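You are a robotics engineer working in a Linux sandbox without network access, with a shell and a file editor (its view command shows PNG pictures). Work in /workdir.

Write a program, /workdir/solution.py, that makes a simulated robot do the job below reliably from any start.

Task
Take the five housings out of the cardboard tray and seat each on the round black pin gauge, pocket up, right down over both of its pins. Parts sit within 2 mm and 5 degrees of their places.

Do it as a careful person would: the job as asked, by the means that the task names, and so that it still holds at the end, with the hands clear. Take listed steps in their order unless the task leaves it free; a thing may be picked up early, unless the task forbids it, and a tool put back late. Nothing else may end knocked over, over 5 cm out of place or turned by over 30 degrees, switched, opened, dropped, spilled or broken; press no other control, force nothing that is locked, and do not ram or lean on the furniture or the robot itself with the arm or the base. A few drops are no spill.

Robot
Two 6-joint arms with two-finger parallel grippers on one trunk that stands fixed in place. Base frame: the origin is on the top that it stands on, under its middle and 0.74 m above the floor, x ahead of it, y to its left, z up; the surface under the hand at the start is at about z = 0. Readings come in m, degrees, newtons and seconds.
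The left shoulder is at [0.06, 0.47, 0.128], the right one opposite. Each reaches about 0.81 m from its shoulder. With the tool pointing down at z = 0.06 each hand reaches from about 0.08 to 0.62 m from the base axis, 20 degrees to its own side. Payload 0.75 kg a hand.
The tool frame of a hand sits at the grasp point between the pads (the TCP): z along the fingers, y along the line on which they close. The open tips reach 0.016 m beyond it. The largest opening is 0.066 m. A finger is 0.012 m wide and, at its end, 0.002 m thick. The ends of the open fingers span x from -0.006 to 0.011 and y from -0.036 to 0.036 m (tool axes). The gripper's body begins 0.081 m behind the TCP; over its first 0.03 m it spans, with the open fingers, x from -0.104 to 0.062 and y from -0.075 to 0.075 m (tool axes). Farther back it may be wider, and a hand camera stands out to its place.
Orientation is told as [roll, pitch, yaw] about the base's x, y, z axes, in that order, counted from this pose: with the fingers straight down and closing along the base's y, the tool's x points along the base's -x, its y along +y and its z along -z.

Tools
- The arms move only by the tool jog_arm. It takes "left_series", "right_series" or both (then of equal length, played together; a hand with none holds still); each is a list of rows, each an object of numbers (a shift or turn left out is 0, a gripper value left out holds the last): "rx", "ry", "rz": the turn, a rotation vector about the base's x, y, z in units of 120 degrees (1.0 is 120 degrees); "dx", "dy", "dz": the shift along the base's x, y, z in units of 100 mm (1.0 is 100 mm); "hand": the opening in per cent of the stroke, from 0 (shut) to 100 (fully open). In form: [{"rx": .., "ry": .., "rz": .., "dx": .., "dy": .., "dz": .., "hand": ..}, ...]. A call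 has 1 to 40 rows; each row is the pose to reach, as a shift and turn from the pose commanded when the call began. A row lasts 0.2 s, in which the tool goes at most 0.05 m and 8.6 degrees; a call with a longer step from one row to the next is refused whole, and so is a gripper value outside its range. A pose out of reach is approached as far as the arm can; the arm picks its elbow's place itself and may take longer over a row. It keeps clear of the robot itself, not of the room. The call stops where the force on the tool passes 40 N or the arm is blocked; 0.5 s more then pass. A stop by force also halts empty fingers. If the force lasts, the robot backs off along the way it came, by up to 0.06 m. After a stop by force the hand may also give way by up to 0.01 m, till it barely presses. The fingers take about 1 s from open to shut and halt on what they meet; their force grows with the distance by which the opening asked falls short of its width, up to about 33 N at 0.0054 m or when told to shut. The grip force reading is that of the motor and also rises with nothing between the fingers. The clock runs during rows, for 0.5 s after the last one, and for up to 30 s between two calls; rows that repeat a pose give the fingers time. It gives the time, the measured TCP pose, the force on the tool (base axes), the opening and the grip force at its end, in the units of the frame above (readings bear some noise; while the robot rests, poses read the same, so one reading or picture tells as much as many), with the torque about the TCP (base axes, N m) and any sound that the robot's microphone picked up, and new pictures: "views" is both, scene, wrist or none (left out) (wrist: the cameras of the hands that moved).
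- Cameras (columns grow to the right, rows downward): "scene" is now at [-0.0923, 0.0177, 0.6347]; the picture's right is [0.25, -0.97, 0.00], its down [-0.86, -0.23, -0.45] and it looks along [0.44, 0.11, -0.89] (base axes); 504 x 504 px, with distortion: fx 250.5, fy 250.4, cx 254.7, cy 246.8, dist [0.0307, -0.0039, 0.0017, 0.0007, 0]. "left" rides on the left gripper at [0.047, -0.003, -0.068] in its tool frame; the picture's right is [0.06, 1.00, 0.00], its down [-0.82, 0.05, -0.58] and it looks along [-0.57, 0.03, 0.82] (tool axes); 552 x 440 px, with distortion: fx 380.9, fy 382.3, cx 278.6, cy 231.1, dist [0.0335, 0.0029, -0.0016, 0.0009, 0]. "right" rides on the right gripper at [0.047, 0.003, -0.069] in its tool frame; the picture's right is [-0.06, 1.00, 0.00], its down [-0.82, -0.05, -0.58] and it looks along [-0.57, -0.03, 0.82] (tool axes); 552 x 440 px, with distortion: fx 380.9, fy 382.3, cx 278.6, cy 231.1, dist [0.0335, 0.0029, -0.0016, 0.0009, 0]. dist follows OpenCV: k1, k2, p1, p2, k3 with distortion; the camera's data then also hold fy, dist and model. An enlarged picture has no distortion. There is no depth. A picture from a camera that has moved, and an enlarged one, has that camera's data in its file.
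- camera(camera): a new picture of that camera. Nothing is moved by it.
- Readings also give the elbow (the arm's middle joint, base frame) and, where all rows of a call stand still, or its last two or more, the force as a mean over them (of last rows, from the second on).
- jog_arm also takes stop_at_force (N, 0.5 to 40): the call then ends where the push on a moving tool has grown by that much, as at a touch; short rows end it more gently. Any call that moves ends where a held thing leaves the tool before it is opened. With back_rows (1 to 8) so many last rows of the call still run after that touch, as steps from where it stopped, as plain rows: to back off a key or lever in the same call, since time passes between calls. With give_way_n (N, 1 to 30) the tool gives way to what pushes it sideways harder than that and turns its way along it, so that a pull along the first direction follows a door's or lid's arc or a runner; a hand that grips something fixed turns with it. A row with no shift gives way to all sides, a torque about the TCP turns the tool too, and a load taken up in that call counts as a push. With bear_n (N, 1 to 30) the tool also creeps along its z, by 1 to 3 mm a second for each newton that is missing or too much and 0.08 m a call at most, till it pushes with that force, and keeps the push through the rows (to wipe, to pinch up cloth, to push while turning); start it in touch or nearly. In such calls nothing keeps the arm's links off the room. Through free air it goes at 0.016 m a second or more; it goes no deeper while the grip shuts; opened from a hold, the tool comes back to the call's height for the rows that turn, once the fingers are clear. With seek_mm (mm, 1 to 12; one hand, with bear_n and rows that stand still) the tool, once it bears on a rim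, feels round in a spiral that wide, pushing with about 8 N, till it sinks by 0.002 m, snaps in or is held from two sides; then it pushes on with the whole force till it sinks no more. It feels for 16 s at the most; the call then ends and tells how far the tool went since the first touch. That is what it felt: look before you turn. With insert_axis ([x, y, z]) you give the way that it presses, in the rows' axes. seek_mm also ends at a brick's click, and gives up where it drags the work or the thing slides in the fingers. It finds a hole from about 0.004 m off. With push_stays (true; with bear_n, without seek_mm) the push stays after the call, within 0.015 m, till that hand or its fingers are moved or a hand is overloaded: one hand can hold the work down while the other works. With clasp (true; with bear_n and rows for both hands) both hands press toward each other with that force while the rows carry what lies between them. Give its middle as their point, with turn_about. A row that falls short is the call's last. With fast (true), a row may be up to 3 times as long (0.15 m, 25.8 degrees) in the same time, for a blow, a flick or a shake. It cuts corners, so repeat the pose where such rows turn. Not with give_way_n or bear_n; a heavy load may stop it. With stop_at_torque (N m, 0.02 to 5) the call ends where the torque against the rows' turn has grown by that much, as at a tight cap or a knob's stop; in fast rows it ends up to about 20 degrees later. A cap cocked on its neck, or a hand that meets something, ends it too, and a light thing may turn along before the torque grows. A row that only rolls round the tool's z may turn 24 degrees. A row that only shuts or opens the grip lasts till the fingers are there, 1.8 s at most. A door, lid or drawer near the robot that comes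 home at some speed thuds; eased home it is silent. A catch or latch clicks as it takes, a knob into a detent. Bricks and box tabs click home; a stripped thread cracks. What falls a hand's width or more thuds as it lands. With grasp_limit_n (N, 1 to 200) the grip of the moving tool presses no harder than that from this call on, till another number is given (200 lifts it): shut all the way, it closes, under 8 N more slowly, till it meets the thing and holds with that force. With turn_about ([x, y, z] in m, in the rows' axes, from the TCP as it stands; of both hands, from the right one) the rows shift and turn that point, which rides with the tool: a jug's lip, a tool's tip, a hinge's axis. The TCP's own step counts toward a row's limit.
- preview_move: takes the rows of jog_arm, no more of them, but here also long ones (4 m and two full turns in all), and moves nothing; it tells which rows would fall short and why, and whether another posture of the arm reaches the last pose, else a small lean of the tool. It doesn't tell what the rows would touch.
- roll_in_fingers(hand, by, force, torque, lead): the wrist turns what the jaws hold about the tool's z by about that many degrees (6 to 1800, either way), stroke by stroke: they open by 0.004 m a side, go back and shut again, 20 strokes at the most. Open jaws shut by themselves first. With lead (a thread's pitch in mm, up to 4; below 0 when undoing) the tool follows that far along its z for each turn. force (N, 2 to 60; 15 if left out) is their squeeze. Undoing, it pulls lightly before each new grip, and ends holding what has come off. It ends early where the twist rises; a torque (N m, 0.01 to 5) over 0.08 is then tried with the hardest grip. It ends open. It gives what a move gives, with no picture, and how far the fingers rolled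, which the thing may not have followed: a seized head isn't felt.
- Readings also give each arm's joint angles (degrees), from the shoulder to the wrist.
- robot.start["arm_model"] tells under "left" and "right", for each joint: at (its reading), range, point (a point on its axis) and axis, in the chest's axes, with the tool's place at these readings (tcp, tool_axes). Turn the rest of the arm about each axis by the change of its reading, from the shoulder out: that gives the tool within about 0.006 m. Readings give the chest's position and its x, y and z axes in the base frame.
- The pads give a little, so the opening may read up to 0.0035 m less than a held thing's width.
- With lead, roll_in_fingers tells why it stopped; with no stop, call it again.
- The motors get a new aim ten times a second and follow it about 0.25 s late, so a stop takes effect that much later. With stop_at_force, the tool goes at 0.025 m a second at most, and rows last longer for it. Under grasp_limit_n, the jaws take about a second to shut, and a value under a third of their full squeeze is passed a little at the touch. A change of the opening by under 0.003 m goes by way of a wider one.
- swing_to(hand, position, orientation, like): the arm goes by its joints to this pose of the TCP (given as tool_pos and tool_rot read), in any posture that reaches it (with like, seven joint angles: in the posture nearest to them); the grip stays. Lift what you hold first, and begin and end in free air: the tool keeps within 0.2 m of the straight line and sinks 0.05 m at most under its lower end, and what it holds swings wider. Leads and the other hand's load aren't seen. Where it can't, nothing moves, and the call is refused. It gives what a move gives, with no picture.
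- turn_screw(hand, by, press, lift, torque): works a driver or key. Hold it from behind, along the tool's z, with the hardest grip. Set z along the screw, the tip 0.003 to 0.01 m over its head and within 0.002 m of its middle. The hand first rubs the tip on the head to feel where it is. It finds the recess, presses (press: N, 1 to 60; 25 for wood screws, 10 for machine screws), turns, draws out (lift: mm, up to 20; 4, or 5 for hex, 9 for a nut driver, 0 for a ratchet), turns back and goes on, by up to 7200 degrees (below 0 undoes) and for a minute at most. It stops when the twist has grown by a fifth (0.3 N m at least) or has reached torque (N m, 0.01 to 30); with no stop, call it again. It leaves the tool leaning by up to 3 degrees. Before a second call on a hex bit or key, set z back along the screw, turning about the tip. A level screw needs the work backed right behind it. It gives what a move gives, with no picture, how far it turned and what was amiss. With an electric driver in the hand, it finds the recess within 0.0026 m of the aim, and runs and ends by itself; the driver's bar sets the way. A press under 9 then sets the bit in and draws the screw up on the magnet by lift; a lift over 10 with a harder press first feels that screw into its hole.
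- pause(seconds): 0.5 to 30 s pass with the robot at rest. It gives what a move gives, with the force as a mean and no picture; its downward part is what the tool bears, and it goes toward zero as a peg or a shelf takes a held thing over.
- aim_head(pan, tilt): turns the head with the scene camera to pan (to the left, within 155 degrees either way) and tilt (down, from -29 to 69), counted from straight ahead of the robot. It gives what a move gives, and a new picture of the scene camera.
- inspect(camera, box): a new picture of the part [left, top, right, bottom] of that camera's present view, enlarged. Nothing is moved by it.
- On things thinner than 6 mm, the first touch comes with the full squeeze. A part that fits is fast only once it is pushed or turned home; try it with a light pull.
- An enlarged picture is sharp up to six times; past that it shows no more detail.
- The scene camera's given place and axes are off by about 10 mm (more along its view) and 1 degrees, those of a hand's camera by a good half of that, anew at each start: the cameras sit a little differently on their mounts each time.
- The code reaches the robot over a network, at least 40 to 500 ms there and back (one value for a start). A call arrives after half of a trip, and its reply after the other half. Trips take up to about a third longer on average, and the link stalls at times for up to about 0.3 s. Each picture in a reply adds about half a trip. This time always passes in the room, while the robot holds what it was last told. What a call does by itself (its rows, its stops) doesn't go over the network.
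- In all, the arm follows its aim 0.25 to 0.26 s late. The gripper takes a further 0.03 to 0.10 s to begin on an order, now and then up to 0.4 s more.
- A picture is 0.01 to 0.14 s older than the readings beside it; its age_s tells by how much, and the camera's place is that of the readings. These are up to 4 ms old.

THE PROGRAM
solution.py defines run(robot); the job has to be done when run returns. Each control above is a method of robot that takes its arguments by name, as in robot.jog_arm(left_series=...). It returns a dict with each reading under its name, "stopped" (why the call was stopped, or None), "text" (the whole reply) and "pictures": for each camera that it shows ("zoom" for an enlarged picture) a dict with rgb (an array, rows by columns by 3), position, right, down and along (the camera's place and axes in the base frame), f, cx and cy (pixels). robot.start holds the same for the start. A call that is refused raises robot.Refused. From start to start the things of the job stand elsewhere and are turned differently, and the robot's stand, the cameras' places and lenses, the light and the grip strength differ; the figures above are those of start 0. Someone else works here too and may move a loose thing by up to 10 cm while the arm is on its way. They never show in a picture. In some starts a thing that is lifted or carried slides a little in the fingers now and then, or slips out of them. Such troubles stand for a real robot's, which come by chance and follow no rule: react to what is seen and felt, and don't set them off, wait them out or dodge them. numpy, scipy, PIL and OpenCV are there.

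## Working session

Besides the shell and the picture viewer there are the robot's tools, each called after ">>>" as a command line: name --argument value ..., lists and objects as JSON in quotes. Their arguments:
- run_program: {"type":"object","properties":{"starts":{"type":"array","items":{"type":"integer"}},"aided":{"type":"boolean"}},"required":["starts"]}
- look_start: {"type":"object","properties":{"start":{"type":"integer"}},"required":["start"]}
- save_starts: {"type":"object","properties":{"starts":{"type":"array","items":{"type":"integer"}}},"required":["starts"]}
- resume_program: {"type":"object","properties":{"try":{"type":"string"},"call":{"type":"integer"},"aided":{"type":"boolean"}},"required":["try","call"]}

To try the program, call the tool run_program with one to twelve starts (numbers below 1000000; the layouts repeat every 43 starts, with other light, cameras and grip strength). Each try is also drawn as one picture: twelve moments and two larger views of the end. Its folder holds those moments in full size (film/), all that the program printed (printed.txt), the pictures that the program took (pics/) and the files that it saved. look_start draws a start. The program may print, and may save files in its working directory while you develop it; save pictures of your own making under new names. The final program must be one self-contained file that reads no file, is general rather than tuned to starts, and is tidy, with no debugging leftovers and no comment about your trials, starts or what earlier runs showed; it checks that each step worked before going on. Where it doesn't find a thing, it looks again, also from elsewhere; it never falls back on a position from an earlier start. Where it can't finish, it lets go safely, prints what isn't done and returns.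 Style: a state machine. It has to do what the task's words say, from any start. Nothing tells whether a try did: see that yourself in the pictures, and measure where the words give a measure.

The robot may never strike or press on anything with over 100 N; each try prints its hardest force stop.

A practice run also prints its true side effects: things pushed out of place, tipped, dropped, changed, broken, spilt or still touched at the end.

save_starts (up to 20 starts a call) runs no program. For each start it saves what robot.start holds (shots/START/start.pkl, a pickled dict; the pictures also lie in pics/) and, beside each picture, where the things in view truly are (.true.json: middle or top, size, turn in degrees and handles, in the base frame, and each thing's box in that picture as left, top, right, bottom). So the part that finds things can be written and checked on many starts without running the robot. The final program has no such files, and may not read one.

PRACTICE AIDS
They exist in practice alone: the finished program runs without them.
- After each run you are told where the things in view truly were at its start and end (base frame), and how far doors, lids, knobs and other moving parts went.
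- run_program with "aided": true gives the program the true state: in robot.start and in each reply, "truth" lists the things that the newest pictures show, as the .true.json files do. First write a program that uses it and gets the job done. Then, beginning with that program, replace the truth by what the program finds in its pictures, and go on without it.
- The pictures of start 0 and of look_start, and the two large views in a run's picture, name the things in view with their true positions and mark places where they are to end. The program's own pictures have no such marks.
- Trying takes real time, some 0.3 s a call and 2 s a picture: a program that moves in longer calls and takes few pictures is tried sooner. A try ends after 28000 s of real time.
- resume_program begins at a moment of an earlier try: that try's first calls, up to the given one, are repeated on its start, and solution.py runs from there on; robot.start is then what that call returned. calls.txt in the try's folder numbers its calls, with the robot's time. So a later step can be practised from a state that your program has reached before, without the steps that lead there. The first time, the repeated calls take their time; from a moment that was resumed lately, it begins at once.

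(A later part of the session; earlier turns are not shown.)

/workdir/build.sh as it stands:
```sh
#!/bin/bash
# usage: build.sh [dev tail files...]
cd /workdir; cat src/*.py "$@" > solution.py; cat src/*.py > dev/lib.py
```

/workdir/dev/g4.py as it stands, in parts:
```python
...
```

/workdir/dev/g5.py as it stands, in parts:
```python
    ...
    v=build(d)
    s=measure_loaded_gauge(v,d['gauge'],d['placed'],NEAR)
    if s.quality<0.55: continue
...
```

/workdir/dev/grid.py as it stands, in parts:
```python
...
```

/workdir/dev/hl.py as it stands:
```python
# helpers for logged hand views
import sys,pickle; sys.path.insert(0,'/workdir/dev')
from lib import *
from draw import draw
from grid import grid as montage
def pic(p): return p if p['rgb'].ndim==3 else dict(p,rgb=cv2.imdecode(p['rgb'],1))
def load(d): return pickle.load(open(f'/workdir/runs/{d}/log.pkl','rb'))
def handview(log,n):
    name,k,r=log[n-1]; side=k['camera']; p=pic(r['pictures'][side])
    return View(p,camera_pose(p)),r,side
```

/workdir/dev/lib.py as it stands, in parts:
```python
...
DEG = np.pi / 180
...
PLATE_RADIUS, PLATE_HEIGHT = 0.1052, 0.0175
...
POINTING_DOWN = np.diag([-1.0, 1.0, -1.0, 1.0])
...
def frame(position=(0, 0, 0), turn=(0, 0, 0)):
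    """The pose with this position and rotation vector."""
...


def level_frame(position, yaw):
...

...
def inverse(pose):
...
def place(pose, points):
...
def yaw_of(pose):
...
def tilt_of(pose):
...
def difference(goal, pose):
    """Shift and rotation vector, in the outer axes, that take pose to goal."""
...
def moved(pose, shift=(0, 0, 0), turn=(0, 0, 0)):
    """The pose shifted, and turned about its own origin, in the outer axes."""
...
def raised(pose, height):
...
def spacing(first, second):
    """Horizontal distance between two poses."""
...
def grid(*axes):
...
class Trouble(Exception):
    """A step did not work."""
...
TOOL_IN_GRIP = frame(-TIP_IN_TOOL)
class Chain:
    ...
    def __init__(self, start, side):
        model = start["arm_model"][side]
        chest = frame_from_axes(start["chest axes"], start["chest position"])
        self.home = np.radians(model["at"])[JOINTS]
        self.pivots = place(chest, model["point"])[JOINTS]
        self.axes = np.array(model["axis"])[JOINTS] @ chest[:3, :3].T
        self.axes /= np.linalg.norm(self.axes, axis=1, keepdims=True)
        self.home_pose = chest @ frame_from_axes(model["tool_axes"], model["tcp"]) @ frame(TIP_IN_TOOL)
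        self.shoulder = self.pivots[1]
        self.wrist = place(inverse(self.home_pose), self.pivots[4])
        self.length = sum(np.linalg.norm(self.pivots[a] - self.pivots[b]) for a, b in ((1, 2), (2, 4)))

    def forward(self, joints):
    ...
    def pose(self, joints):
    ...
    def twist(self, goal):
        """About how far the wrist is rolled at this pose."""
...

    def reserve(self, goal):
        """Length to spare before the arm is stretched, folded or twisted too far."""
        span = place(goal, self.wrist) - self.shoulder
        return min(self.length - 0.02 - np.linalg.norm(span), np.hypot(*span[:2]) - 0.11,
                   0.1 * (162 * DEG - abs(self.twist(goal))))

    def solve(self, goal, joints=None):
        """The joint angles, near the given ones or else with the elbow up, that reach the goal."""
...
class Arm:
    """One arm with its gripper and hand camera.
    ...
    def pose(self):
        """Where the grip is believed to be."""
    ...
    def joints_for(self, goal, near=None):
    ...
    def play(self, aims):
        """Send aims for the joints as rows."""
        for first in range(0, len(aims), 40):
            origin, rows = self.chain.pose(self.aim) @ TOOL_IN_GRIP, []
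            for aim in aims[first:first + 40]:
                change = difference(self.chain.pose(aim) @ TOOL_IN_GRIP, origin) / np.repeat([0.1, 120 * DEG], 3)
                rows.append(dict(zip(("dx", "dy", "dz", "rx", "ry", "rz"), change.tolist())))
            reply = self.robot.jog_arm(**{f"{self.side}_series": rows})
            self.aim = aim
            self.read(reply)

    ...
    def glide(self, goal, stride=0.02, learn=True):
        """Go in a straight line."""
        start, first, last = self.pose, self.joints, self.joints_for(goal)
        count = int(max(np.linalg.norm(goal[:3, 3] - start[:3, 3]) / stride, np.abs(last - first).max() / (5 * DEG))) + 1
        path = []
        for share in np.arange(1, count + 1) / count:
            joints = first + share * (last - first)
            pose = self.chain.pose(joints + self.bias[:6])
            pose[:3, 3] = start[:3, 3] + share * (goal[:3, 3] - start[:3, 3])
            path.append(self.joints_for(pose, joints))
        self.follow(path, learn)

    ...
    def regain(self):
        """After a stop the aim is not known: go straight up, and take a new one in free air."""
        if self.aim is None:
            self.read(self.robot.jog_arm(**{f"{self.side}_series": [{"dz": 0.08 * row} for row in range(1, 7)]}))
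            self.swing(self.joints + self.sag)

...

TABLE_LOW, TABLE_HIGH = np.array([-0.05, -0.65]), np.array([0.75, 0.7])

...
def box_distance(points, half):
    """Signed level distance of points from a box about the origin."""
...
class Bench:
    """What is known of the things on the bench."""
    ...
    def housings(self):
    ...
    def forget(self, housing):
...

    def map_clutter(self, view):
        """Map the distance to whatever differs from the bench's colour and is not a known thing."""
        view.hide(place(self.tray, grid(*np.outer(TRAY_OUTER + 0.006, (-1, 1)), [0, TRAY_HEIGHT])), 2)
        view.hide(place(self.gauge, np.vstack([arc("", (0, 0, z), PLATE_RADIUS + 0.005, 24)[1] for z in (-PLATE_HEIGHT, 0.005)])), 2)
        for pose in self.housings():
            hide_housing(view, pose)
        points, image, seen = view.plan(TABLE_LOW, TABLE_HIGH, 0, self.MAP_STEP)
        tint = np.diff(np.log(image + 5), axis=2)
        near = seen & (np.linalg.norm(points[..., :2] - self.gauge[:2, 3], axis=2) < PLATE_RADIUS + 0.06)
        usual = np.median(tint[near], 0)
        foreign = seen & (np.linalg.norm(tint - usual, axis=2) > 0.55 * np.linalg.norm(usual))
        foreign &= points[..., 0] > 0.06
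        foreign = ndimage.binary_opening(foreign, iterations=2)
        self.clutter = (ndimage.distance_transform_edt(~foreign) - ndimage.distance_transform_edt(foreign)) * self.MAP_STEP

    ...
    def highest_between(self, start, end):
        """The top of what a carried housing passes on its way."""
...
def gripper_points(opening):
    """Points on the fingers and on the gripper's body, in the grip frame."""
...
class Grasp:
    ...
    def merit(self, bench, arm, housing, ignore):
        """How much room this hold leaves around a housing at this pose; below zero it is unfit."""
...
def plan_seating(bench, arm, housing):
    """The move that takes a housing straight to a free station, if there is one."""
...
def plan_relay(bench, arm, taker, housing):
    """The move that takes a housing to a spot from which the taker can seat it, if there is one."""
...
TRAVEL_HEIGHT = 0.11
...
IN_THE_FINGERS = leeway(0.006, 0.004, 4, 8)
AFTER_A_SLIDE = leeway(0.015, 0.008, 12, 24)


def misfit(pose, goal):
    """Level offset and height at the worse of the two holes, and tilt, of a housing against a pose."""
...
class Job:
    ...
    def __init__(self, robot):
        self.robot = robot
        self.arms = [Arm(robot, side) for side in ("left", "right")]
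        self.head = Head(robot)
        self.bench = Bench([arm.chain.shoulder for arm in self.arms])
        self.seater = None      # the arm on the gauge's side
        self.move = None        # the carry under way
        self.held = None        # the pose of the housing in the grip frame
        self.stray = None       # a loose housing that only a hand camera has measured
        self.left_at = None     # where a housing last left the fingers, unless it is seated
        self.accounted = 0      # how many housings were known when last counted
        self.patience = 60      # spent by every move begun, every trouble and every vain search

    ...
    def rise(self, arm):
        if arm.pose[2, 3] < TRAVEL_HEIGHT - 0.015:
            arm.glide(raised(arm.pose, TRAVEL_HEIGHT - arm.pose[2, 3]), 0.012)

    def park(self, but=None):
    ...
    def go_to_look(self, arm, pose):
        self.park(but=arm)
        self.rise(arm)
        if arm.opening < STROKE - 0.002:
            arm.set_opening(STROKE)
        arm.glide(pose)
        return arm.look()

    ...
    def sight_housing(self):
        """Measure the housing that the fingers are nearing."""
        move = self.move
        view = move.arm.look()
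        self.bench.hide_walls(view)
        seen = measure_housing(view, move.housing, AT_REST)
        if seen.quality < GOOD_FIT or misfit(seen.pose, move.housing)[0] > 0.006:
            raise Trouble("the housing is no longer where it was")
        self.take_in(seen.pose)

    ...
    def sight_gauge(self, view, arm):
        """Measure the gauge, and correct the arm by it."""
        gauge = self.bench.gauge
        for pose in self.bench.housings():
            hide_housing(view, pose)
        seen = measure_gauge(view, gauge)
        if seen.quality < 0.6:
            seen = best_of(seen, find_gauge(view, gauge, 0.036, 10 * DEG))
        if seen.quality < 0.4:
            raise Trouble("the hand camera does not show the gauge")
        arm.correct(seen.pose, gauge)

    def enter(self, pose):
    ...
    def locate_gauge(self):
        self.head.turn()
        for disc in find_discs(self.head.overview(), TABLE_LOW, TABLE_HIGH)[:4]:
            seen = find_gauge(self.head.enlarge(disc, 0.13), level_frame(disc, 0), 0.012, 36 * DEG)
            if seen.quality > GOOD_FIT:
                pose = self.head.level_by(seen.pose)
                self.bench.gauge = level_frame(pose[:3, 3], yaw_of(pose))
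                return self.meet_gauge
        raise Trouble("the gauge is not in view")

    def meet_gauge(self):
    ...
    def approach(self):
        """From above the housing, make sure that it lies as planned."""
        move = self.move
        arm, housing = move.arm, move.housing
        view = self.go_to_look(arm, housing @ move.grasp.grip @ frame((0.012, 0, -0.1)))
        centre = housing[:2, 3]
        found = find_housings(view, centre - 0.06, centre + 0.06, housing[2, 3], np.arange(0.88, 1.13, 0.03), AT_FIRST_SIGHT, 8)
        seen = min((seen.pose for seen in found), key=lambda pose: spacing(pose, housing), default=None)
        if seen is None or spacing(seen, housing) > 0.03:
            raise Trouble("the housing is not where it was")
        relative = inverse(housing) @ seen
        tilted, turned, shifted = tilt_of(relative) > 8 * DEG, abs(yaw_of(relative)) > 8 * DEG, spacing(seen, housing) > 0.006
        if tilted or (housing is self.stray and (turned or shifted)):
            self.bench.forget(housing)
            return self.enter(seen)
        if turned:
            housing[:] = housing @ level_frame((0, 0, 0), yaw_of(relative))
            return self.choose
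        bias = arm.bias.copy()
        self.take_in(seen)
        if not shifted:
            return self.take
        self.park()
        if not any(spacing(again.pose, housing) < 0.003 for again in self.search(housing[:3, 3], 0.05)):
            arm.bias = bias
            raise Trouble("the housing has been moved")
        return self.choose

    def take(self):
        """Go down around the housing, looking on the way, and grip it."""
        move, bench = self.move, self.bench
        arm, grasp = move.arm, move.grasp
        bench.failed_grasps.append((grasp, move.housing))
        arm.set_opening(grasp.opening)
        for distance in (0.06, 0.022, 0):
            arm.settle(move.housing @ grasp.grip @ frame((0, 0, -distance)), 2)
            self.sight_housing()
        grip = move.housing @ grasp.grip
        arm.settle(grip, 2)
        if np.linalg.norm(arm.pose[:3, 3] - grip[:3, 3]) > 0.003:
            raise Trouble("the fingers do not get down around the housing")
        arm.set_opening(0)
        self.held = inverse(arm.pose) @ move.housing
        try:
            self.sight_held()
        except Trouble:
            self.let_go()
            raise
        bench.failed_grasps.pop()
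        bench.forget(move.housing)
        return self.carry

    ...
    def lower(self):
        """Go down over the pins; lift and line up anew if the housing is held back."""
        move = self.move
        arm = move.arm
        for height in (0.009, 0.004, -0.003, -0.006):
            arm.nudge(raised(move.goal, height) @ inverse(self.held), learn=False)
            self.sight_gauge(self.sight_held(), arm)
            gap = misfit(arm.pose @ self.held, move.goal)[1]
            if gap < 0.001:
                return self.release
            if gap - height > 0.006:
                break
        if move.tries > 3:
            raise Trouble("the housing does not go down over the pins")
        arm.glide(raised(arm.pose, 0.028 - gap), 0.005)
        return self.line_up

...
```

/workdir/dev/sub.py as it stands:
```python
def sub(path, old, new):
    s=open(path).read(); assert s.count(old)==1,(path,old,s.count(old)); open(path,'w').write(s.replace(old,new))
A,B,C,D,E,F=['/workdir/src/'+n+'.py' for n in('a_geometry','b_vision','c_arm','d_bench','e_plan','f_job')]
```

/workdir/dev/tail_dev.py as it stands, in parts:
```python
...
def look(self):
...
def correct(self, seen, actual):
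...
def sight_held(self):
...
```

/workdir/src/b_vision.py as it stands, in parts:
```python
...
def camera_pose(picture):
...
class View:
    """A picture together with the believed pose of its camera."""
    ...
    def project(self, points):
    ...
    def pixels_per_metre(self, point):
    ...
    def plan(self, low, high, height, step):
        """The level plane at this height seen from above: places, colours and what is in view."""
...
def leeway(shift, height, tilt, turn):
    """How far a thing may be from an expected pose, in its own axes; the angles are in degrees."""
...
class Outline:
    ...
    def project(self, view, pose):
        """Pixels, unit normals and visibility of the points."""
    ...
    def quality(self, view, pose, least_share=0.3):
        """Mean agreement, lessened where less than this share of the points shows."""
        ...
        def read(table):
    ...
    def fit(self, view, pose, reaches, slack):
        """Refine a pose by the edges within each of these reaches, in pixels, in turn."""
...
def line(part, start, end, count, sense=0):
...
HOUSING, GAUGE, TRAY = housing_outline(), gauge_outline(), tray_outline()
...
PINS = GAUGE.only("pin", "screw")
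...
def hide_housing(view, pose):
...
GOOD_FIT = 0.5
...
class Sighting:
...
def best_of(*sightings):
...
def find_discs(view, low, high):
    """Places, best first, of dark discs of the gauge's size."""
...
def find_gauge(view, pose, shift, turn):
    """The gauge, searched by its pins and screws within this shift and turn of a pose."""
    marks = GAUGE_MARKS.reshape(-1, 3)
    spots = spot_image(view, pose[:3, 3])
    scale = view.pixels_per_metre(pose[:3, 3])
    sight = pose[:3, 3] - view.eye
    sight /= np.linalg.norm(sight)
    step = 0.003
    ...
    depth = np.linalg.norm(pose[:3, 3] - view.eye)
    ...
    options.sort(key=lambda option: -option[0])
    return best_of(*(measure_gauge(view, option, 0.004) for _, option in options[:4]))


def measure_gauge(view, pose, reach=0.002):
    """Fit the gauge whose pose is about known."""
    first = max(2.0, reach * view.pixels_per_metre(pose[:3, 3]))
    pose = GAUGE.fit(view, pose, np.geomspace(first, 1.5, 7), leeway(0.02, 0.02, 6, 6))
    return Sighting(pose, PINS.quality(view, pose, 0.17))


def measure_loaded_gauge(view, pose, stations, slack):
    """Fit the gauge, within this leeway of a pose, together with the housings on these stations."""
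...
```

```bash
cd /workdir && cat > /tmp/ed.py <<'EOF'
import sys; sys.path.insert(0,'/workdir/dev')
from sub import *
sub(C,'''        self.length = sum(np.linalg.norm(self.pivots[a] - self.pivots[b]) for a, b in ((1, 2), (2, 4)))
''','''        self.upper, self.fore = (np.linalg.norm(self.pivots[a] - self.pivots[b]) for a, b in ((1, 2), (2, 4)))
        self.limit = abs(self.shoulder[1]) + 0.1   # how far to its own side the upper arm may swing
''')
sub(C,'''    def reserve(self, goal):
        """Length to spare before the arm is stretched, folded or twisted too far."""
        span = place(goal, self.wrist) - self.shoulder
        return min(self.length - 0.02 - np.linalg.norm(span), np.hypot(*span[:2]) - 0.11,
                   0.1 * (162 * DEG - abs(self.twist(goal))))
''','''    def elbow_room(self, goal):
        """How far the back of the upper arm stays inside its limit at this pose."""
        x, y, z = place(goal, self.wrist) - self.shoulder
        out, direct = np.hypot(x, y), np.linalg.norm((x, y, z))
        bend = np.arccos(min((self.upper ** 2 + direct ** 2 - self.fore ** 2) / (2 * self.upper * direct), 1))
        back = 0.08 - self.upper * np.cos(np.arctan2(z, out) + bend)
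        return self.limit - abs(self.shoulder[1]) + (back * y * np.sign(self.shoulder[1]) - 0.03 * abs(x)) / out

    def unfolded(self, goal, room):
        """The pose, moved away from the shoulder as far as it takes to leave the elbow this room."""
        bearing = self.bearing(place(goal, self.wrist))
        options = (moved(goal, (out * np.cos(bearing), out * np.sin(bearing), 0)) for out in np.arange(0, 0.15, 0.002))
        return next((option for option in options if self.elbow_room(option) >= room), goal)

    def reserve(self, goal):
        """Length to spare before the arm is stretched, folded or twisted too far."""
        reach = place(goal, self.wrist) - self.shoulder
        return min(self.upper + self.fore - 0.02 - np.linalg.norm(reach), np.hypot(*reach[:2]) - 0.11,
                   self.elbow_room(goal), 0.1 * (162 * DEG - abs(self.twist(goal))))
''')
EOF
python3 /tmp/ed.py && ./build.sh dev/tail_dev.py && cd dev && cat > pl.py <<'EOF'
from hl import *
import json,glob,time
np.set_printoptions(precision=3,suppress=True,linewidth=200)
G=pickle.load(open('/workdir/dev/gauges.pkl','rb')) if glob.glob('/workdir/dev/gauges.pkl') else {}
class Fake:
    def __init__(s,st): s.start=st
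def setup(k):
    st=pickle.load(open(f'/workdir/shots/{k}/start.pkl','rb')); p=st['pictures']['scene']
    T=json.load(open(f'/workdir/shots/{k}/pics/000_scene.true.json'))['things']
    arms=[Arm(Fake(st),s) for s in('left','right')]
    b=Bench([a.chain.shoulder for a in arms])
    if k not in G:
        v=View(p,camera_pose(p)); G[k]=find_discs(v,TABLE_LOW,TABLE_HIGH)[0]; pickle.dump(G,open('/workdir/dev/gauges.pkl','wb'))
    b.gauge=level_frame(G[k],0.3*k)
    t=[x for x in T if 'tray' in x['name']][0]; b.tray=level_frame((*t['centre'][:2],0),t['yaw']*DEG)
    b.loose=[level_frame((*x['centre'][:2],x['foot_top_z'][0]),x['yaw']*DEG)@frame((-0.0078,0,0)) for x in T if 'hous' in x['name']]
    xs,ys=(np.arange(a,c,b.MAP_STEP) for a,c in zip(TABLE_LOW,TABLE_HIGH)); pts=grid(xs,ys,[0]).reshape(len(xs),len(ys),3)
    wall=-1 if k==1 else 1
    foreign=pts[...,1]*wall>0.54
    lf=[x for x in T if 'leaf' in x['name']]; leaf=None
    if lf:
        leaf=level_frame((*lf[0]['centre'][:2],0),lf[0]['yaw']*DEG); foreign|=box_distance(place(inverse(leaf),pts),np.array([0.21,0.0965]))<0
    b.clutter=(ndimage.distance_transform_edt(~foreign)-ndimage.distance_transform_edt(foreign))*b.MAP_STEP
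    for a in arms: a.chain.limit=0.575 if a.chain.shoulder[1]*wall>0 else 0.73
    seater=min(arms,key=lambda a:np.linalg.norm(a.chain.shoulder-b.gauge[:3,3]))
    return b,arms,seater,leaf
if __name__=='__main__':
  for k in map(int,sys.argv[1:]):
    b,arms,seater,leaf=setup(k); txt=f'{k}: g{b.gauge[:2,3]} '
    while b.loose:
        options=[(h,plan_seating(b,seater,h)) for h in b.loose]; options.sort(key=lambda o:(not o[1],spacing(o[0],b.gauge)))
        for h,m in options:
            for a in sorted(arms,key=lambda a:np.linalg.norm(a.chain.shoulder-h[:3,3])): m=m or plan_relay(b,a,seater,h)
            if m: break
        if not m: txt+=f' STUCK {[h[:2,3] for h in b.loose]}'; break
        me=m.grasp.merit(b,m.arm,h,h); b.forget(h)
        if m.station is None: b.loose.append(m.goal); txt+=f" {m.arm.side[0]}{'p' if m.grasp.pinch else 'd'}{round(m.grasp.lean/DEG) or ''}({me*1e3:.0f},e{m.arm.chain.elbow_room(h@m.grasp.grip@frame((0.012,0,-0.1)))*1e3:.0f})"
        else: b.placed[m.station]=m.goal; txt+=' S'
    print(txt,flush=True)
EOF
python3 -c "
from pl import *
for k in range(43): setup(k)
" && (python3 pl.py $(seq 0 2 42) > /tmp/o0 & python3 pl.py $(seq 1 2 42) > /tmp/o1; wait); cat /tmp/o0 /tmp/o1 | sort -n
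```

```text
0: g[ 0.319 -0.134]  lp(8,e87) S ld(12,e109) S ld(12,e33) S ld(12,e67) S lp(8,e65) S
1: g[0.163 0.223]  S rd(12,e113) S rd(12,e85) S rd(11,e9) S rp(8,e37) S
2: g[ 0.292 -0.143]  lp(8,e106) S ld15(9,e129) S lp(8,e19) S ld(12,e62) S ld(9,e-5) S
3: g[ 0.325 -0.239]  rp(8,e306) S lp(8,e170) S ld(11,e95) S ld(11,e66) S ld15(9,e61) S
4: g[ 0.265 -0.185]  ld(9,e220) S ld(12,e141) S ld(12,e70) S ld(9,e94) S ld(10,e14) S
5: g[ 0.214 -0.251]  rp(8,e322) S lp(8,e168) S ld(12,e132) S lp(8,e56) S lp15(4,e21) S
6: g[ 0.349 -0.239]  lp(8,e211) S ld(12,e151) S ld(12,e77) S ld(12,e94) S lp(8,e63) S
7: g[ 0.238 -0.218]  S ld(12,e161) S ld(11,e83) S lp(8,e82) S lp(4,e2) S
8: g[ 0.322 -0.227]  rp(8,e363) S lp(8,e172) S ld(12,e95) S lp(8,e67) S ld(12,e17) S
9: g[ 0.13  -0.245]  S lp(8,e162) S ld(11,e95) S ld15(8,e45) S lp15(4,e23) S
10: g[ 0.331 -0.215]  rp(7,e356) S ld(12,e176) S ld(11,e103) S ld(11,e82) S ld15(8,e33) S
11: g[ 0.268 -0.179]  lp(8,e182) S ld(11,e205) S lp(8,e86) S ld(11,e63) S ld(10,e6) S
12: g[ 0.322 -0.227]  S ld(12,e162) S ld(12,e54) S ld(12,e93) S lp(8,e43) S
13: g[ 0.316 -0.224]  rp(8,e338) S ld-15(8,e168) S ld(11,e143) S lp(7,e87) S ld(12,e15) S
14: g[ 0.274 -0.158]  ld-15(9,e159) S ld(11,e154) S ld(8,e81) S ld(12,e90) S lp(8,e52) S
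15: g[ 0.328 -0.239]  lp(8,e203) S ld-15(9,e113) S ld(11,e81) S ld(9,e101) S lp(7,e13) S
16: g[ 0.334 -0.224]  S rp(8,e322) S lp(8,e82) S ld(11,e83) S lp(7,e5) S
17: g[ 0.346 -0.233]  S ld(12,e180) S ld(11,e97) S ld(11,e90) S lp(8,e41) S
18: g[ 0.313 -0.239]  S ld(12,e181) S ld(11,e106) S ld(10,e121) S lp(8,e50) S
19: g[ 0.322 -0.242]  lp(8,e205) S lp(8,e163) S ld15(9,e134) S lp(8,e135) S ld(12,e63) S
20: g[ 0.358 -0.248]  S ld(10,e196) S lp(8,e108) S ld(11,e114) S lp(8,e45) S
21: g[ 0.325 -0.242]  ld(9,e205) S lp(8,e169) S ld(11,e97) S ld(11,e90) S ld15(9,e60) S
22: g[ 0.334 -0.233]  rp(8,e358) S ld(12,e152) S ld(11,e67) S ld-15(9,e19) S ld15(9,e47) S
23: g[ 0.319 -0.233]  lp(8,e185) S ld(11,e181) S ld15(9,e126) S ld(11,e66) S ld15(7,e46) S
24: g[ 0.334 -0.239]  S ld(12,e194) S ld(10,e70) S ld(11,e94) S ld(12,e33) S
25: g[ 0.313 -0.218]  S ld(12,e182) S lp(8,e117) S ld(11,e100) S ld(12,e48) S
26: g[ 0.343 -0.236]  S S ld(11,e89) S lp(8,e25) S ld15(9,e63) S
27: g[ 0.337 -0.236]  S ld-15(9,e161) S lp(8,e149) S ld(12,e148) S ld(11,e80) S
28: g[ 0.28  -0.188]  ld15(8,e84) S ld(11,e133) S ld(9,e32) S ld(11,e72) S ld(11,e53) S
29: g[ 0.313 -0.23 ]  S ld(12,e175) S ld(11,e88) S lp(8,e50) S ld(12,e25) S
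30: g[ 0.268 -0.239]  rp(8,e331) S ld(10,e173) S ld(11,e107) S ld(11,e108) S ld(12,e43) S
31: g[ 0.337 -0.233]  ld(11,e164) S ld(10,e198) S ld15(5,e161) S ld(11,e107) S ld15(8,e79) S
32: g[ 0.334 -0.209]  S ld(12,e170) S ld(12,e82) S ld(11,e85) S ld(12,e41) S
33: g[ 0.325 -0.185]  ld(11,e177) S ld(12,e143) S ld(11,e73) S lp(6,e87) S ld15(9,e72) S
34: g[ 0.313 -0.245]  S ld(12,e146) S ld15(9,e160) S ld(12,e40) S ld15(9,e53) S
35: g[ 0.37  -0.248]  ld-15(6,e190) S lp(8,e163) S ld(11,e121) S ld(11,e112) S ld(12,e79) S
36: g[ 0.238 -0.221]  rp(8,e310) S rd(11,e373) S ld(11,e128) S ld(11,e115) S lp(8,e22) S
37: g[ 0.319 -0.185]  ld(11,e207) S ld-15(9,e116) S lp(8,e81) S ld(11,e101) S ld(12,e73) S
38: g[ 0.226 -0.233]  rp(8,e325) S lp(8,e150) S ld(12,e170) S ld(12,e74) S lp15(4,e23) S
39: g[ 0.313 -0.23 ]  rp(8,e343) S lp(8,e164) S ld(11,e99) S ld(11,e91) S lp(8,e16) S
40: g[ 0.304 -0.179]  ld(12,e185) S lp(8,e127) S ld(12,e46) S ld(12,e86) S lp(8,e53) S
41: g[ 0.235 -0.23 ]  rd(12,e321) S ld(3,e207) S ld(12,e112) S ld(12,e94) S ld(10,e4) S
42: g[ 0.337 -0.221]  rd(9,e349) S lp(8,e191) S ld(12,e160) S lp(8,e104) S lp(8,e60) S
```

```bash
cd /workdir/dev && python3 - <<'EOF'
import pickle,json,numpy as np
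np.set_printoptions(precision=2,suppress=True,linewidth=200)
for k in range(43):
    st=pickle.load(open(f'/workdir/shots/{k}/start.pkl','rb'))
    print(k,*[f"{np.array(st[s+'_tool_pos'])} {np.round(st[s+'_tool_rot']).astype(int)} {np.round(st[s+'_joint angles']).astype(int)[[0,1,3,4,5,6]]}" for s in('left','right')])
EOF
```

```text
0 [0.32 0.48 0.28] [0 0 0] [ -2 -17  98   0 100  -2] [ 0.4  -0.47  0.2 ] [0 1 0] [ 0 -4 99  0 86  0]
1 [0.4  0.47 0.24] [0 1 0] [ 0 -4 92  0 93  0] [ 0.36 -0.48  0.25] [0 0 0] [ -1 -11  98   0  93  -1]
2 [0.31 0.43 0.3 ] [0 0 0] [  9 -19  96   0 103   9] [ 0.4  -0.47  0.2 ] [0 1 0] [ 0 -4 99  0 85  0]
3 [0.36 0.21 0.22] [0 0 0] [41  7 82  0 91 40] [ 0.35 -0.08  0.22] [-1  0  0] [ 54  28  52   0 101  54]
4 [0.31 0.32 0.27] [0 0 0] [ 31 -12  96   0  97  31] [ 0.29 -0.02  0.22] [-1  0  0] [ 63  34  42   0 105  63]
5 [0.33 0.26 0.27] [0 0 0] [38 -2 84  0 98 38] [ 0.29 -0.01  0.22] [-1  0  0] [ 63  36  38   0 107  63]
6 [0.34 0.24 0.25] [0 0 0] [39  1 84  0 95 39] [ 0.35 -0.04  0.22] [-1  0  0] [ 56  43  26   0 112  56]
7 [0.28 0.22 0.31] [0 0 0] [ 49  -2  76   0 107  49] [ 0.35 -0.04  0.22] [0 0 0] [ 56  40  31   0 110  56]
8 [0.34 0.25 0.26] [0 0 0] [39  0 84  0 97 38] [ 0.35 -0.05  0.22] [-1  1  0] [ 55  35  40   0 106  55]
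9 [0.32 0.34 0.24] [0 0 0] [ 27 -12 100   0  93  27] [0.29 0.01 0.22] [-1  0  0] [ 64  50  12   0 119  64]
10 [0.35 0.22 0.25] [0 0 0] [40  5 80  0 95 40] [ 0.35 -0.06  0.22] [-1  0  0] [ 55  33  44   0 104  55]
11 [0.34 0.33 0.3 ] [0 0 0] [ 26  -7  84   0 104  26] [0.29 0.   0.22] [-1  0  0] [ 64  44  24   0 113  64]
12 [0.34 0.24 0.25] [0 0 0] [39  0 86  0 94 39] [ 0.29 -0.    0.22] [-1  0  0] [ 64  40  30   0 110  64]
13 [0.28 0.22 0.32] [0 0 0] [ 49  -3  75   0 108  49] [ 0.35 -0.06  0.22] [-1  0  0] [ 55  32  45   0 104  54]
14 [0.28 0.31 0.29] [0 0 0] [ 36 -14  93   0 102  36] [0.29 0.   0.22] [-1  0  0] [ 64  44  23   0 114  64]
15 [0.31 0.33 0.33] [0 0 0] [ 30 -10  80   0 110  30] [ 0.29 -0.02  0.22] [-1  0  0] [ 63  34  42   0 105  63]
16 [0.41 0.3  0.22] [0 0 0] [27  6 84  0 91 27] [ 0.28 -0.07  0.27] [-1  0  0] [ 61  22  52   0 107  61]
17 [0.32 0.27 0.3 ] [0 0 0] [ 38  -3  80   0 104  38] [ 0.35 -0.07  0.22] [-1  0  0] [ 54  29  51   0 102  54]
18 [0.31 0.28 0.3 ] [0 0 0] [ 37  -7  84   0 103  37] [ 0.29 -0.04  0.22] [-1  0  0] [ 62  28  52   0 101  62]
19 [0.27 0.23 0.33] [0 0 0] [ 49  -4  74   0 111  49] [ 0.35 -0.03  0.22] [-1  0  0] [ 56  49  14   0 118  56]
20 [0.37 0.32 0.25] [0 0 0] [27 -3 88  0 95 26] [ 0.34 -0.08  0.22] [-1  0  0] [ 54  26  55   0 100  54]
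21 [0.45 0.37 0.22] [0 1 0] [15  8 81  0 91 14] [ 0.35 -0.06  0.24] [-1  0  0] [ 55  36  32   0 112  55]
22 [0.35 0.28 0.25] [0 0 0] [33 -3 90  0 94 33] [ 0.29 -0.02  0.22] [-1  0  0] [ 63  35  40   0 106  63]
23 [0.34 0.35 0.26] [0 0 0] [ 23 -10  94   0  96  23] [ 0.29 -0.02  0.22] [-1  0  0] [ 63  34  42   0 105  63]
24 [0.28 0.22 0.3 ] [0 0 0] [ 49  -2  78   0 105  49] [ 0.29 -0.04  0.25] [-1  0  0] [ 62  30  42   0 109  62]
25 [0.3  0.18 0.28] [0 0 0] [ 50   5  74   0 102  50] [ 0.28 -0.07  0.26] [-1  0  0] [ 61  24  51   0 106  61]
26 [0.35 0.3  0.26] [0 1 0] [30 -4 88  0 96 30] [ 0.35 -0.05  0.22] [-1  0  0] [ 55  37  37   0 107  55]
27 [0.34 0.24 0.22] [0 0 0] [39  0 91  0 89 39] [ 0.34 -0.11  0.22] [-1  0  0] [52 20 64  0 97 52]
28 [0.27 0.37 0.33] [0 0 0] [ 26 -19  89   0 111  26] [ 0.4  -0.47  0.2 ] [0 1 0] [ 0 -4 99  0 85  0]
29 [0.33 0.26 0.27] [0 0 0] [38 -3 86  0 98 38] [ 0.29 -0.01  0.22] [-1  0  0] [ 63  37  37   0 107  63]
30 [0.36 0.22 0.22] [0 0 0] [40  6 84  0 91 40] [ 0.35 -0.07  0.22] [0 0 0] [ 54  29  50   0 102  54]
31 [0.4  0.35 0.25] [0 1 0] [20  0 86  0 95 20] [ 0.29 -0.03  0.24] [-1  0  0] [ 62  34  37   0 110  62]
32 [0.28 0.22 0.3 ] [0 0 0] [ 49  -2  78   0 104  49] [ 0.29 -0.05  0.27] [-1  0  0] [ 62  31  37   0 113  62]
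33 [0.36 0.4  0.28] [0 0 0] [13 -9 90  0 99 13] [ 0.29 -0.    0.22] [-1  0  0] [ 64  42  26   0 112  64]
34 [0.37 0.34 0.29] [0 0 0] [ 24  -4  82   0 102  23] [ 0.29 -0.01  0.22] [-1  0  0] [ 63  37  36   0 108  63]
35 [0.33 0.25 0.27] [0 0 0] [38 -1 84  0 98 38] [ 0.29 -0.03  0.22] [-1  0  0] [ 63  31  46   0 103  62]
36 [0.34 0.25 0.25] [0 0 0] [39  0 86  0 95 39] [ 0.34 -0.11  0.22] [0 0 0] [52 20 64  0 96 52]
37 [0.31 0.34 0.24] [0 0 0] [ 28 -15 104   0  92  28] [ 0.29 -0.01  0.22] [-1  0  0] [ 63  37  37   0 107  63]
38 [0.32 0.27 0.3 ] [0 0 0] [ 38  -4  81   0 103  38] [ 0.35 -0.07  0.22] [-1  0  0] [ 54  30  48   0 103  54]
39 [0.3  0.18 0.26] [0 0 0] [50  4 78  0 98 50] [ 0.28 -0.06  0.27] [-1  0  0] [ 61  27  44   0 110  61]
40 [0.3  0.41 0.33] [0 0 0] [ 15 -17  88   0 109  15] [ 0.4  -0.47  0.2 ] [0 1 0] [ 0 -4 99  0 85  0]
41 [0.29 0.2  0.29] [0 0 0] [ 49   1  76   0 104  49] [ 0.28 -0.08  0.27] [-1  0  0] [ 61  20  54   0 106  61]
42 [0.3  0.19 0.29] [0 0 0] [ 50   3  73   0 104  49] [ 0.28 -0.06  0.25] [-1  0  0] [ 61  24  52   0 105  61]
```

```bash
cd /workdir/dev && cat > pl2.py <<'EOF'
from pl import *
def leafdist(leaf,P):
    # local: x along, y depth; front is the side facing the robot
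    L=place(inverse(leaf),P); sgn=-np.sign(place(inverse(leaf),(0,leaf[1,3],0))[1])
    d=L[:,1]*sgn+0.0965   # depth from the front foot
    t=np.linspace(0,1,40); prof=np.r_[np.c_[t*TOP,t*0.265],np.c_[TOP+t*(0.193-TOP),0.265*(1-t)]]
    dd=np.hypot(d[:,None]-prof[:,0],L[:,2:3]-prof[:,1]).min(1)
    inside=(L[:,2]<np.interp(d,[0,TOP,0.193],[0,0.265,0],left=-1,right=-1))
    side=np.maximum(np.abs(L[:,0])-0.21,0)
    return np.where(inside&(side==0),-dd,np.hypot(np.where(inside,0,dd),side)).min()
TOP=0.0965
def path(arm,a,b):
    first,last=arm.chain.solve(a),arm.chain.solve(b); out=[]
    for s in np.linspace(0,1,25):
        p=arm.chain.pose(first+s*(last-first)); p[:3,3]=a[:3,3]+s*(b[:3,3]-a[:3,3]); out.append(arm.chain.unfolded(p,min(0,arm.chain.elbow_room(a),arm.chain.elbow_room(b))))
    return out
PTS=np.vstack(gripper_points(0.066))
def parking(arm): return level_frame(arm.chain.shoulder * (1, 0.94, 0) + (0.24, 0, 0.2), 0) @ POINTING_DOWN
if __name__=='__main__':
  if sys.argv[1]=='top':
    for k,px in ((12,[(263,111),(384,113)]),(6,[(290,92),(443,117)]),(9,[(383,83)])):
        b,arms,seater,leaf=setup(k); st=pickle.load(open(f'/workdir/shots/{k}/start.pkl','rb')); p=st['pictures']['scene']; v=View(p,camera_pose(p))
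        g=grid(np.arange(0.3,0.9,0.002),np.arange(-0.5,0.3,0.002),[0.265]); u=v.project(g)
        print(k,[place(inverse(leaf),g[np.linalg.norm(u-q,axis=1).argmin()]) for q in px])
    sys.exit()
  for k in map(int,sys.argv[1:]):
    b,arms,seater,leaf=setup(k); txt=f'{k}: '
    if leaf is None: continue
    while b.loose:
        options=[(h,plan_seating(b,seater,h)) for h in b.loose]; options.sort(key=lambda o:(not o[1],spacing(o[0],b.gauge)))
        for h,m in options:
            for a in sorted(arms,key=lambda a:np.linalg.norm(a.chain.shoulder-h[:3,3])): m=m or plan_relay(b,a,seater,h)
            if m: break
        if not m: break
        g=m.grasp.grip; hz=b.highest_between(h,m.goal)+0.025
        legs=[(parking(m.arm),h@g@frame((0.012,0,-0.1))),(h@g@frame((0.012,0,-0.1)),h@g),(raised(h,hz-h[2,3])@g,raised(m.goal,hz-m.goal[2,3])@g),(raised(m.goal,hz-m.goal[2,3])@g,m.goal@g),(raised(m.goal@g,0.1),parking(m.arm))]
        ds=[min(leafdist(leaf,place(p,PTS)) for p in path(m.arm,*l)) for l in legs]
        if min(ds)<0.03: txt+=f' {m.arm.side[0]}{h[:2,3]}->{m.goal[:2,3]} {(np.array(ds)*1e3).round()}'
        b.forget(h)
        if m.station is None: b.loose.append(m.goal)
        else: b.placed[m.station]=m.goal
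    print(txt,flush=True)
EOF
python3 pl2.py top; (python3 pl2.py $(seq 0 2 42) > /tmp/o0 & python3 pl2.py $(seq 1 2 42) > /tmp/o1; wait); cat /tmp/o0 /tmp/o1 | sort -n | awk 'NF>1'
```

```text
12 [array([-0.199,  0.02 ,  0.265]), array([0.167, 0.034, 0.265])]
6 [array([-0.214,  0.094,  0.265]), array([0.22 , 0.1  , 0.265])]
9 [array([0.229, 0.077, 0.265])]
13:  r[ 0.39 -0.4 ]->[ 0.267 -0.271] [ 66.  28.  38. 115. 138.]
```

```bash
cd /workdir && cat > /tmp/ed.py <<'EOF'
import sys; sys.path.insert(0,'/workdir/dev')
from sub import *
# vision
sub(B,'''    return best_of(*(measure_gauge(view, option, 0.004) for _, option in options[:4]))


def measure_gauge(view, pose, reach=0.002):
    """Fit the gauge whose pose is about known."""
    first = max(2.0, reach * view.pixels_per_metre(pose[:3, 3]))
    pose = GAUGE.fit(view, pose, np.geomspace(first, 1.5, 7), leeway(0.02, 0.02, 6, 6))
    return Sighting(pose, PINS.quality(view, pose, 0.17))


def measure_loaded_gauge(''','''    reaches = np.geomspace(max(2.0, 0.004 * scale), 1.5, 7)
    fits = [GAUGE.fit(view, option, reaches, leeway(0.02, 0.02, 6, 6)) for _, option in options[:4]]
    return best_of(*(Sighting(fit, PINS.quality(view, fit, 0.17)) for fit in fits))


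def measure_gauge(''')
# arm
sub(C,'''        for first in range(0, len(aims), 40):
            origin, rows = self.chain.pose(self.aim) @ TOOL_IN_GRIP, []
            for aim in aims[first:first + 40]:
''','''        steps = []
        for before, after in zip([self.aim] + aims, aims):
            change = difference(self.chain.pose(after), self.chain.pose(before))
            count = int(max(np.linalg.norm(change[:3]) / 0.04, np.linalg.norm(change[3:]) / (7.5 * DEG))) + 1
            steps += list(np.linspace(before, after, count + 1)[1:])
        for first in range(0, len(steps), 40):
            origin, rows = self.chain.pose(self.aim) @ TOOL_IN_GRIP, []
            for aim in steps[first:first + 40]:
''')
sub(C,'''        """Go in a straight line."""
        start, first, last = self.pose, self.joints, self.joints_for(goal)
''','''        """Go in a straight line, bent away from the shoulder where the elbow needs room."""
        start, first, last = self.pose, self.joints, self.joints_for(goal)
        room = min(0.005, self.chain.elbow_room(start), self.chain.elbow_room(goal)) - 0.001
''')
sub(C,'''            path.append(self.joints_for(pose, joints))
''','''            path.append(self.joints_for(self.chain.unfolded(pose, room), joints))
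''')
sub(C,'''        """After a stop the aim is not known: go straight up, and take a new one in free air."""
        if self.aim is None:
            self.read(self.robot.jog_arm(**{f"{self.side}_series": [{"dz": 0.08 * row} for row in range(1, 7)]}))
''','''        """After a stop the aim is not known: get up into free air, and take a new one there."""
        if self.aim is None:
            lift = np.clip(0.09 - self.pose[2, 3], 0.01, 0.05)
            rows = [{"dz": float(height / 0.1)} for height in np.linspace(0, lift, 7)[1:]]
            self.read(self.robot.jog_arm(**{f"{self.side}_series": rows}))
''')
sub(C,'''    def unfolded(self, goal, room):''','''    def unfolded(self, goal, room=0.0):''')
# bench
sub(D,'''np.array([-0.05, -0.65]), np.array([0.75, 0.7])''','''np.array([-0.05, -0.7]), np.array([0.75, 0.7])''')
sub(D,'''    def map_clutter(self, view):''','''    def sort_by_colour(self, view):
        """The places of a plan of the bench, those that have its colour, and those that have another."""
        points, image, seen = view.plan(TABLE_LOW, TABLE_HIGH, 0, self.MAP_STEP)
        tint = np.diff(np.log(image + 5), axis=2)
        beyond = np.linalg.norm(points[..., :2] - self.gauge[:2, 3], axis=2) - PLATE_RADIUS
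        usual = np.median(tint[seen & (beyond > 0.005) & (beyond < 0.06)], 0)
        alike = np.linalg.norm(tint - usual, axis=2) < 0.55 * np.linalg.norm(usual)
        seen &= points[..., 0] > 0.06
        return points, ndimage.binary_opening(seen & alike, iterations=2), ndimage.binary_opening(seen & ~alike, iterations=2)

    def edge(self, view, side):
        """How far the bench shows to the left (side 1) or to the right (side -1); a wall may stand beyond."""
        points, bare, _ = self.sort_by_colour(view)
        return np.max(points[bare][:, 1] * side, initial=0.52)

    def map_clutter(self, view):''')
sub(D,'''        points, image, seen = view.plan(TABLE_LOW, TABLE_HIGH, 0, self.MAP_STEP)
        tint = np.diff(np.log(image + 5), axis=2)
        near = seen & (np.linalg.norm(points[..., :2] - self.gauge[:2, 3], axis=2) < PLATE_RADIUS + 0.06)
        usual = np.median(tint[near], 0)
        foreign = seen & (np.linalg.norm(tint - usual, axis=2) > 0.55 * np.linalg.norm(usual))
        foreign &= points[..., 0] > 0.06
        foreign = ndimage.binary_opening(foreign, iterations=2)
''','''        foreign = self.sort_by_colour(view)[2]
''')
# job
sub(F,'''AFTER_A_SLIDE = leeway(0.015, 0.008, 12, 24)
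''','''AFTER_A_SLIDE = leeway(0.015, 0.008, 12, 24)
ON_ARRIVAL = leeway(0.012, 0.005, 2, 2)
OFF_COURSE = leeway(0.03, 0.01, 5, 5)
''')
sub(F,'''        self.move = None        # the carry under way
''','''        self.gauge_bias = None  # that arm's bias when it last saw the gauge
        self.move = None        # the carry under way
''')
sub(F,'''            arm.glide(raised(arm.pose, TRAVEL_HEIGHT - arm.pose[2, 3]), 0.012)
''','''            arm.glide(arm.chain.unfolded(raised(arm.pose, TRAVEL_HEIGHT - arm.pose[2, 3])), 0.012)
''')
sub(F,'''        arm.glide(pose)
        return arm.look()''','''        arm.glide(arm.chain.unfolded(pose))
        return arm.look()''')
sub(F,'''        gauge = self.bench.gauge
        for pose in self.bench.housings():
            hide_housing(view, pose)
        seen = measure_gauge(view, gauge)
        if seen.quality < 0.6:
            seen = best_of(seen, find_gauge(view, gauge, 0.036, 10 * DEG))
        if seen.quality < 0.4:
            raise Trouble("the hand camera does not show the gauge")
        arm.correct(seen.pose, gauge)
''','''        gauge, stations = self.bench.gauge, self.bench.placed
        for pose in self.bench.loose:
            hide_housing(view, pose)
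        seen = measure_gauge(view, gauge, stations, ON_ARRIVAL)
        if seen.quality < 0.65:
            by_pins = find_gauge(view, gauge, 0.036, 10 * DEG).pose
            seen = best_of(seen, measure_gauge(view, seen.pose, stations, OFF_COURSE), measure_gauge(view, by_pins, stations, ON_ARRIVAL))
        if seen.quality < GOOD_FIT:
            raise Trouble("the hand camera does not show the gauge")
        arm.correct(seen.pose, gauge)
        self.gauge_bias = arm.bias.copy()
''')
sub(F,'''                self.bench.gauge = level_frame(pose[:3, 3], yaw_of(pose))
''','''                self.bench.gauge = level_frame(pose[:3, 3], yaw_of(pose))
                for arm in self.arms:
                    arm.chain.limit = self.bench.edge(self.head.wide, np.sign(arm.chain.shoulder[1])) + 0.033
''')
sub(F,'''        if seen is None or spacing(seen, housing) > 0.03:
            raise''','''        if seen is None or spacing(seen, housing) > 0.03:
            arm.bias[:] = 0
            raise''')
sub(F,'tilt_of(relative) > 8 * DEG','tilt_of(relative) > 12 * DEG')
sub(F,'''        bench.failed_grasps.append((grasp, move.housing))
        arm.set_opening''','''        arm.set_opening''')
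sub(F,'''        bench.failed_grasps.pop()
''','')
sub(F,'''        self.sight_held()
        arm.glide(raised(move.goal, height''','''        self.sight_held()
        if move.station is not None:
            arm.bias = self.gauge_bias.copy()
        arm.glide(raised(move.goal, height''')
sub(F,'''        for height in (0.009, 0.004, -0.003, -0.006):''','''        for height in (0.009, 0.004, -0.002):''')
sub(F,'''            if gap < 0.001:
''','''            if gap < (0.001 if height > 0 else 0.003):
''')
sub(F,'''        move = self.move
        if self.held is not None:
''','''        move = self.move
        if move and any(pose is move.housing for pose in self.bench.loose):
            self.bench.failed_grasps.append((move.grasp, move.housing))
        if self.held is not None:
''')
EOF
python3 /tmp/ed.py && sed -i 's/measure_loaded_gauge/measure_gauge/g' dev/g4.py dev/g5.py && ./build.sh dev/tail_dev.py; grep -n "lower" -A8 runs/015_start31/diag.txt | sed -n 30,75p | cut -c1-190
```

```text
--
231:[377] lower t=720
232-[379]     held q0.91  vs plan [1.0,-0.0,1.4,-0.7,3.8,4.6] w 0.05 z 29.5
233-[379]     gauge q0.71 off [0.2,-0.4,-0.5,0.0,-0.2,0.1] held-goal [0.1,-0.6,12.3,-0.0,-0.1,0.3] F [-3.2,-2.6,0.0]
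234-[381]     held q0.89  vs plan [0.8,-0.0,1.3,-0.7,2.8,4.8] w 0.05 z 23.2
235-[381]     gauge q0.73 off [0.2,0.0,-0.4,0.5,-0.3,-0.1] held-goal [0.1,-2.2,5.7,-1.1,1.7,-0.3] F [0.4,-1.3,0.0]
236-[383]     held q0.89 CHANGE [-0.7,0.0,-0.2,0.1,-3.8,0.2] vs plan [0.1,-0.0,1.1,-0.8,-1.0,5.0] w 0.05 z 21.4
237-[383]     gauge q0.98 off [1.0,0.5,-1.1,3.2,-1.9,-1.9] held-goal [-0.5,-0.2,2.8,-3.0,5.6,1.3] F [-4.4,-3.9,4.7]
238-[384] line_up t=732
239-[388]     held q0.88  vs plan [0.2,-0.1,1.2,-0.3,-0.7,5.1] w 0.05 z 45.4
--
243:[391] lower t=743
244-[393]     held q0.89  vs plan [0.2,-0.1,1.1,-0.5,-0.7,5.0] w 0.05 z 26.7
245-[393]     gauge q0.98 off [0.1,-0.1,-0.2,-0.1,-0.1,0.0] held-goal [0.1,-0.1,9.3,-0.4,0.1,-0.1] F [2.2,2.0,-0.3]
246-[395]     held q0.90  vs plan [0.2,-0.1,1.1,-0.5,-0.7,5.1] w 0.05 z 21.7
247-[395]     gauge q0.98 off [-0.1,-0.0,0.0,0.1,0.1,-0.0] held-goal [0.3,-0.2,4.3,-0.6,0.4,0.3] F [-2.6,-0.6,-2.3]
248-[397]     held q0.87  vs plan [0.4,-0.4,0.7,-0.2,-0.8,4.8] w 0.05 z 17.9
249-[397]     gauge q0.98 off [-0.1,0.2,-0.3,0.3,-0.2,-0.2] held-goal [0.6,0.3,0.5,-0.0,-0.3,0.3] F [0.6,1.5,3.1]
250-[397] release t=752
251-[400] check t=759
--
327:[505] lower t=974
328-[507]     held q0.89  vs plan [0.6,-0.1,-1.2,-0.0,2.0,1.9] w 0.0502 z 28.7
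329-[507]     gauge q0.98 off [-0.0,-0.3,0.1,-0.2,-0.1,0.1] held-goal [0.5,0.4,11.3,0.0,0.5,-0.2] F [-1.4,-0.9,0.0]
330-[509]     held q0.89 CHANGE [-0.5,0.0,-0.2,0.1,-2.6,0.2] vs plan [0.1,-0.1,-1.4,-0.0,-0.6,2.1] w 0.0502 z 22.0
331-[509]     gauge q0.99 off [0.1,0.3,-0.5,0.1,-0.2,0.0] held-goal [0.6,-0.2,4.8,-2.3,1.2,-0.3] F [-2.9,-3.0,-2.5]
332-[511]     held q0.87  vs plan [0.2,-0.1,-1.6,0.0,-0.5,2.2] w 0.0502 z 17.8
333-[511]     gauge q0.99 off [0.1,0.0,-2.4,1.4,-1.4,0.4] held-goal [1.1,-0.0,0.6,-1.4,0.9,-0.7] F [-3.4,-3.7,0.4]
334-[513]     held q0.89 CHANGE [-0.5,-0.1,-0.4,0.5,-2.8,0.3] vs plan [-0.4,-0.2,-1.9,0.4,-3.4,2.5] w 0.0496 z 17.8
335-[513]     gauge q0.98 off [-0.1,0.1,-0.6,0.2,0.3,-0.3] held-goal [1.0,0.0,0.7,-2.3,0.6,-0.4] F [1.2,1.7,9.6]
--
345:[531] lower t=1019
346-[533]     held q0.91  vs plan [-0.4,-0.3,-1.9,0.6,-3.4,2.5] w 0.0499 z 28.2
347-[533]     gauge q0.99 off [0.3,0.2,-1.4,0.9,-0.7,0.2] held-goal [0.6,0.6,10.9,-1.5,0.5,-0.3] F [-4.1,-4.4,-2.0]
348-[535]     held q0.90  vs plan [-0.5,-0.2,-2.1,0.3,-4.2,2.5] w 0.0499 z 23.4
349-[535]     gauge q0.99 off [0.2,0.1,-1.1,0.4,-0.5,0.1] held-goal [1.2,-0.2,6.3,-1.4,-0.4,-0.2] F [-0.7,-0.1,0.2]
350-[537]     held q0.86 CHANGE [-0.3,-0.1,-0.3,0.8,-1.8,0.2] vs plan [-0.8,-0.3,-2.4,1.1,-6.0,2.7] w 0.05 z 17.5
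351-[537]     gauge q0.99 off [0.3,0.3,-0.7,0.3,-0.2,0.1] held-goal [1.0,0.0,0.3,-1.7,1.3,-0.5] F [2.0,2.5,4.4]
352-[539]     held q0.85 CHANGE [-0.1,0.0,-0.2,0.0,-1.3,0.3] vs plan [-0.8,-0.3,-2.6,1.1,-7.2,3.0] w 0.05 z 18.5
353-[539]     gauge q0.99 off [-0.3,0.0,0.9,-0.9,0.4,-0.1] held-goal [1.0,0.2,1.3,0.3,-0.6,-0.2] F [-2.7,-2.6,4.9]
--
359:[549] lower t=1049
360-[551]     held q0.86  vs plan [-0.9,-0.3,-2.6,0.9,-7.3,2.9] w 0.05 z 27.7
361-[551]     gauge q0.98 off [-0.3,0.2,-0.5,0.1,-0.5,0.1] held-goal [0.6,-0.7,10.5,-1.4,0.3,-0.1] F [1.4,-0.1,-0.4]
362-[553]     held q0.86  vs plan [-0.9,-0.3,-2.6,1.0,-7.2,3.0] w 0.05 z 22.6
363-[553]     gauge q0.99 off [0.2,-0.0,-0.0,-0.3,0.1,-0.1] held-goal [0.3,0.1,5.5,0.0,-0.3,0.1] F [-0.2,-0.4,-1.5]
```

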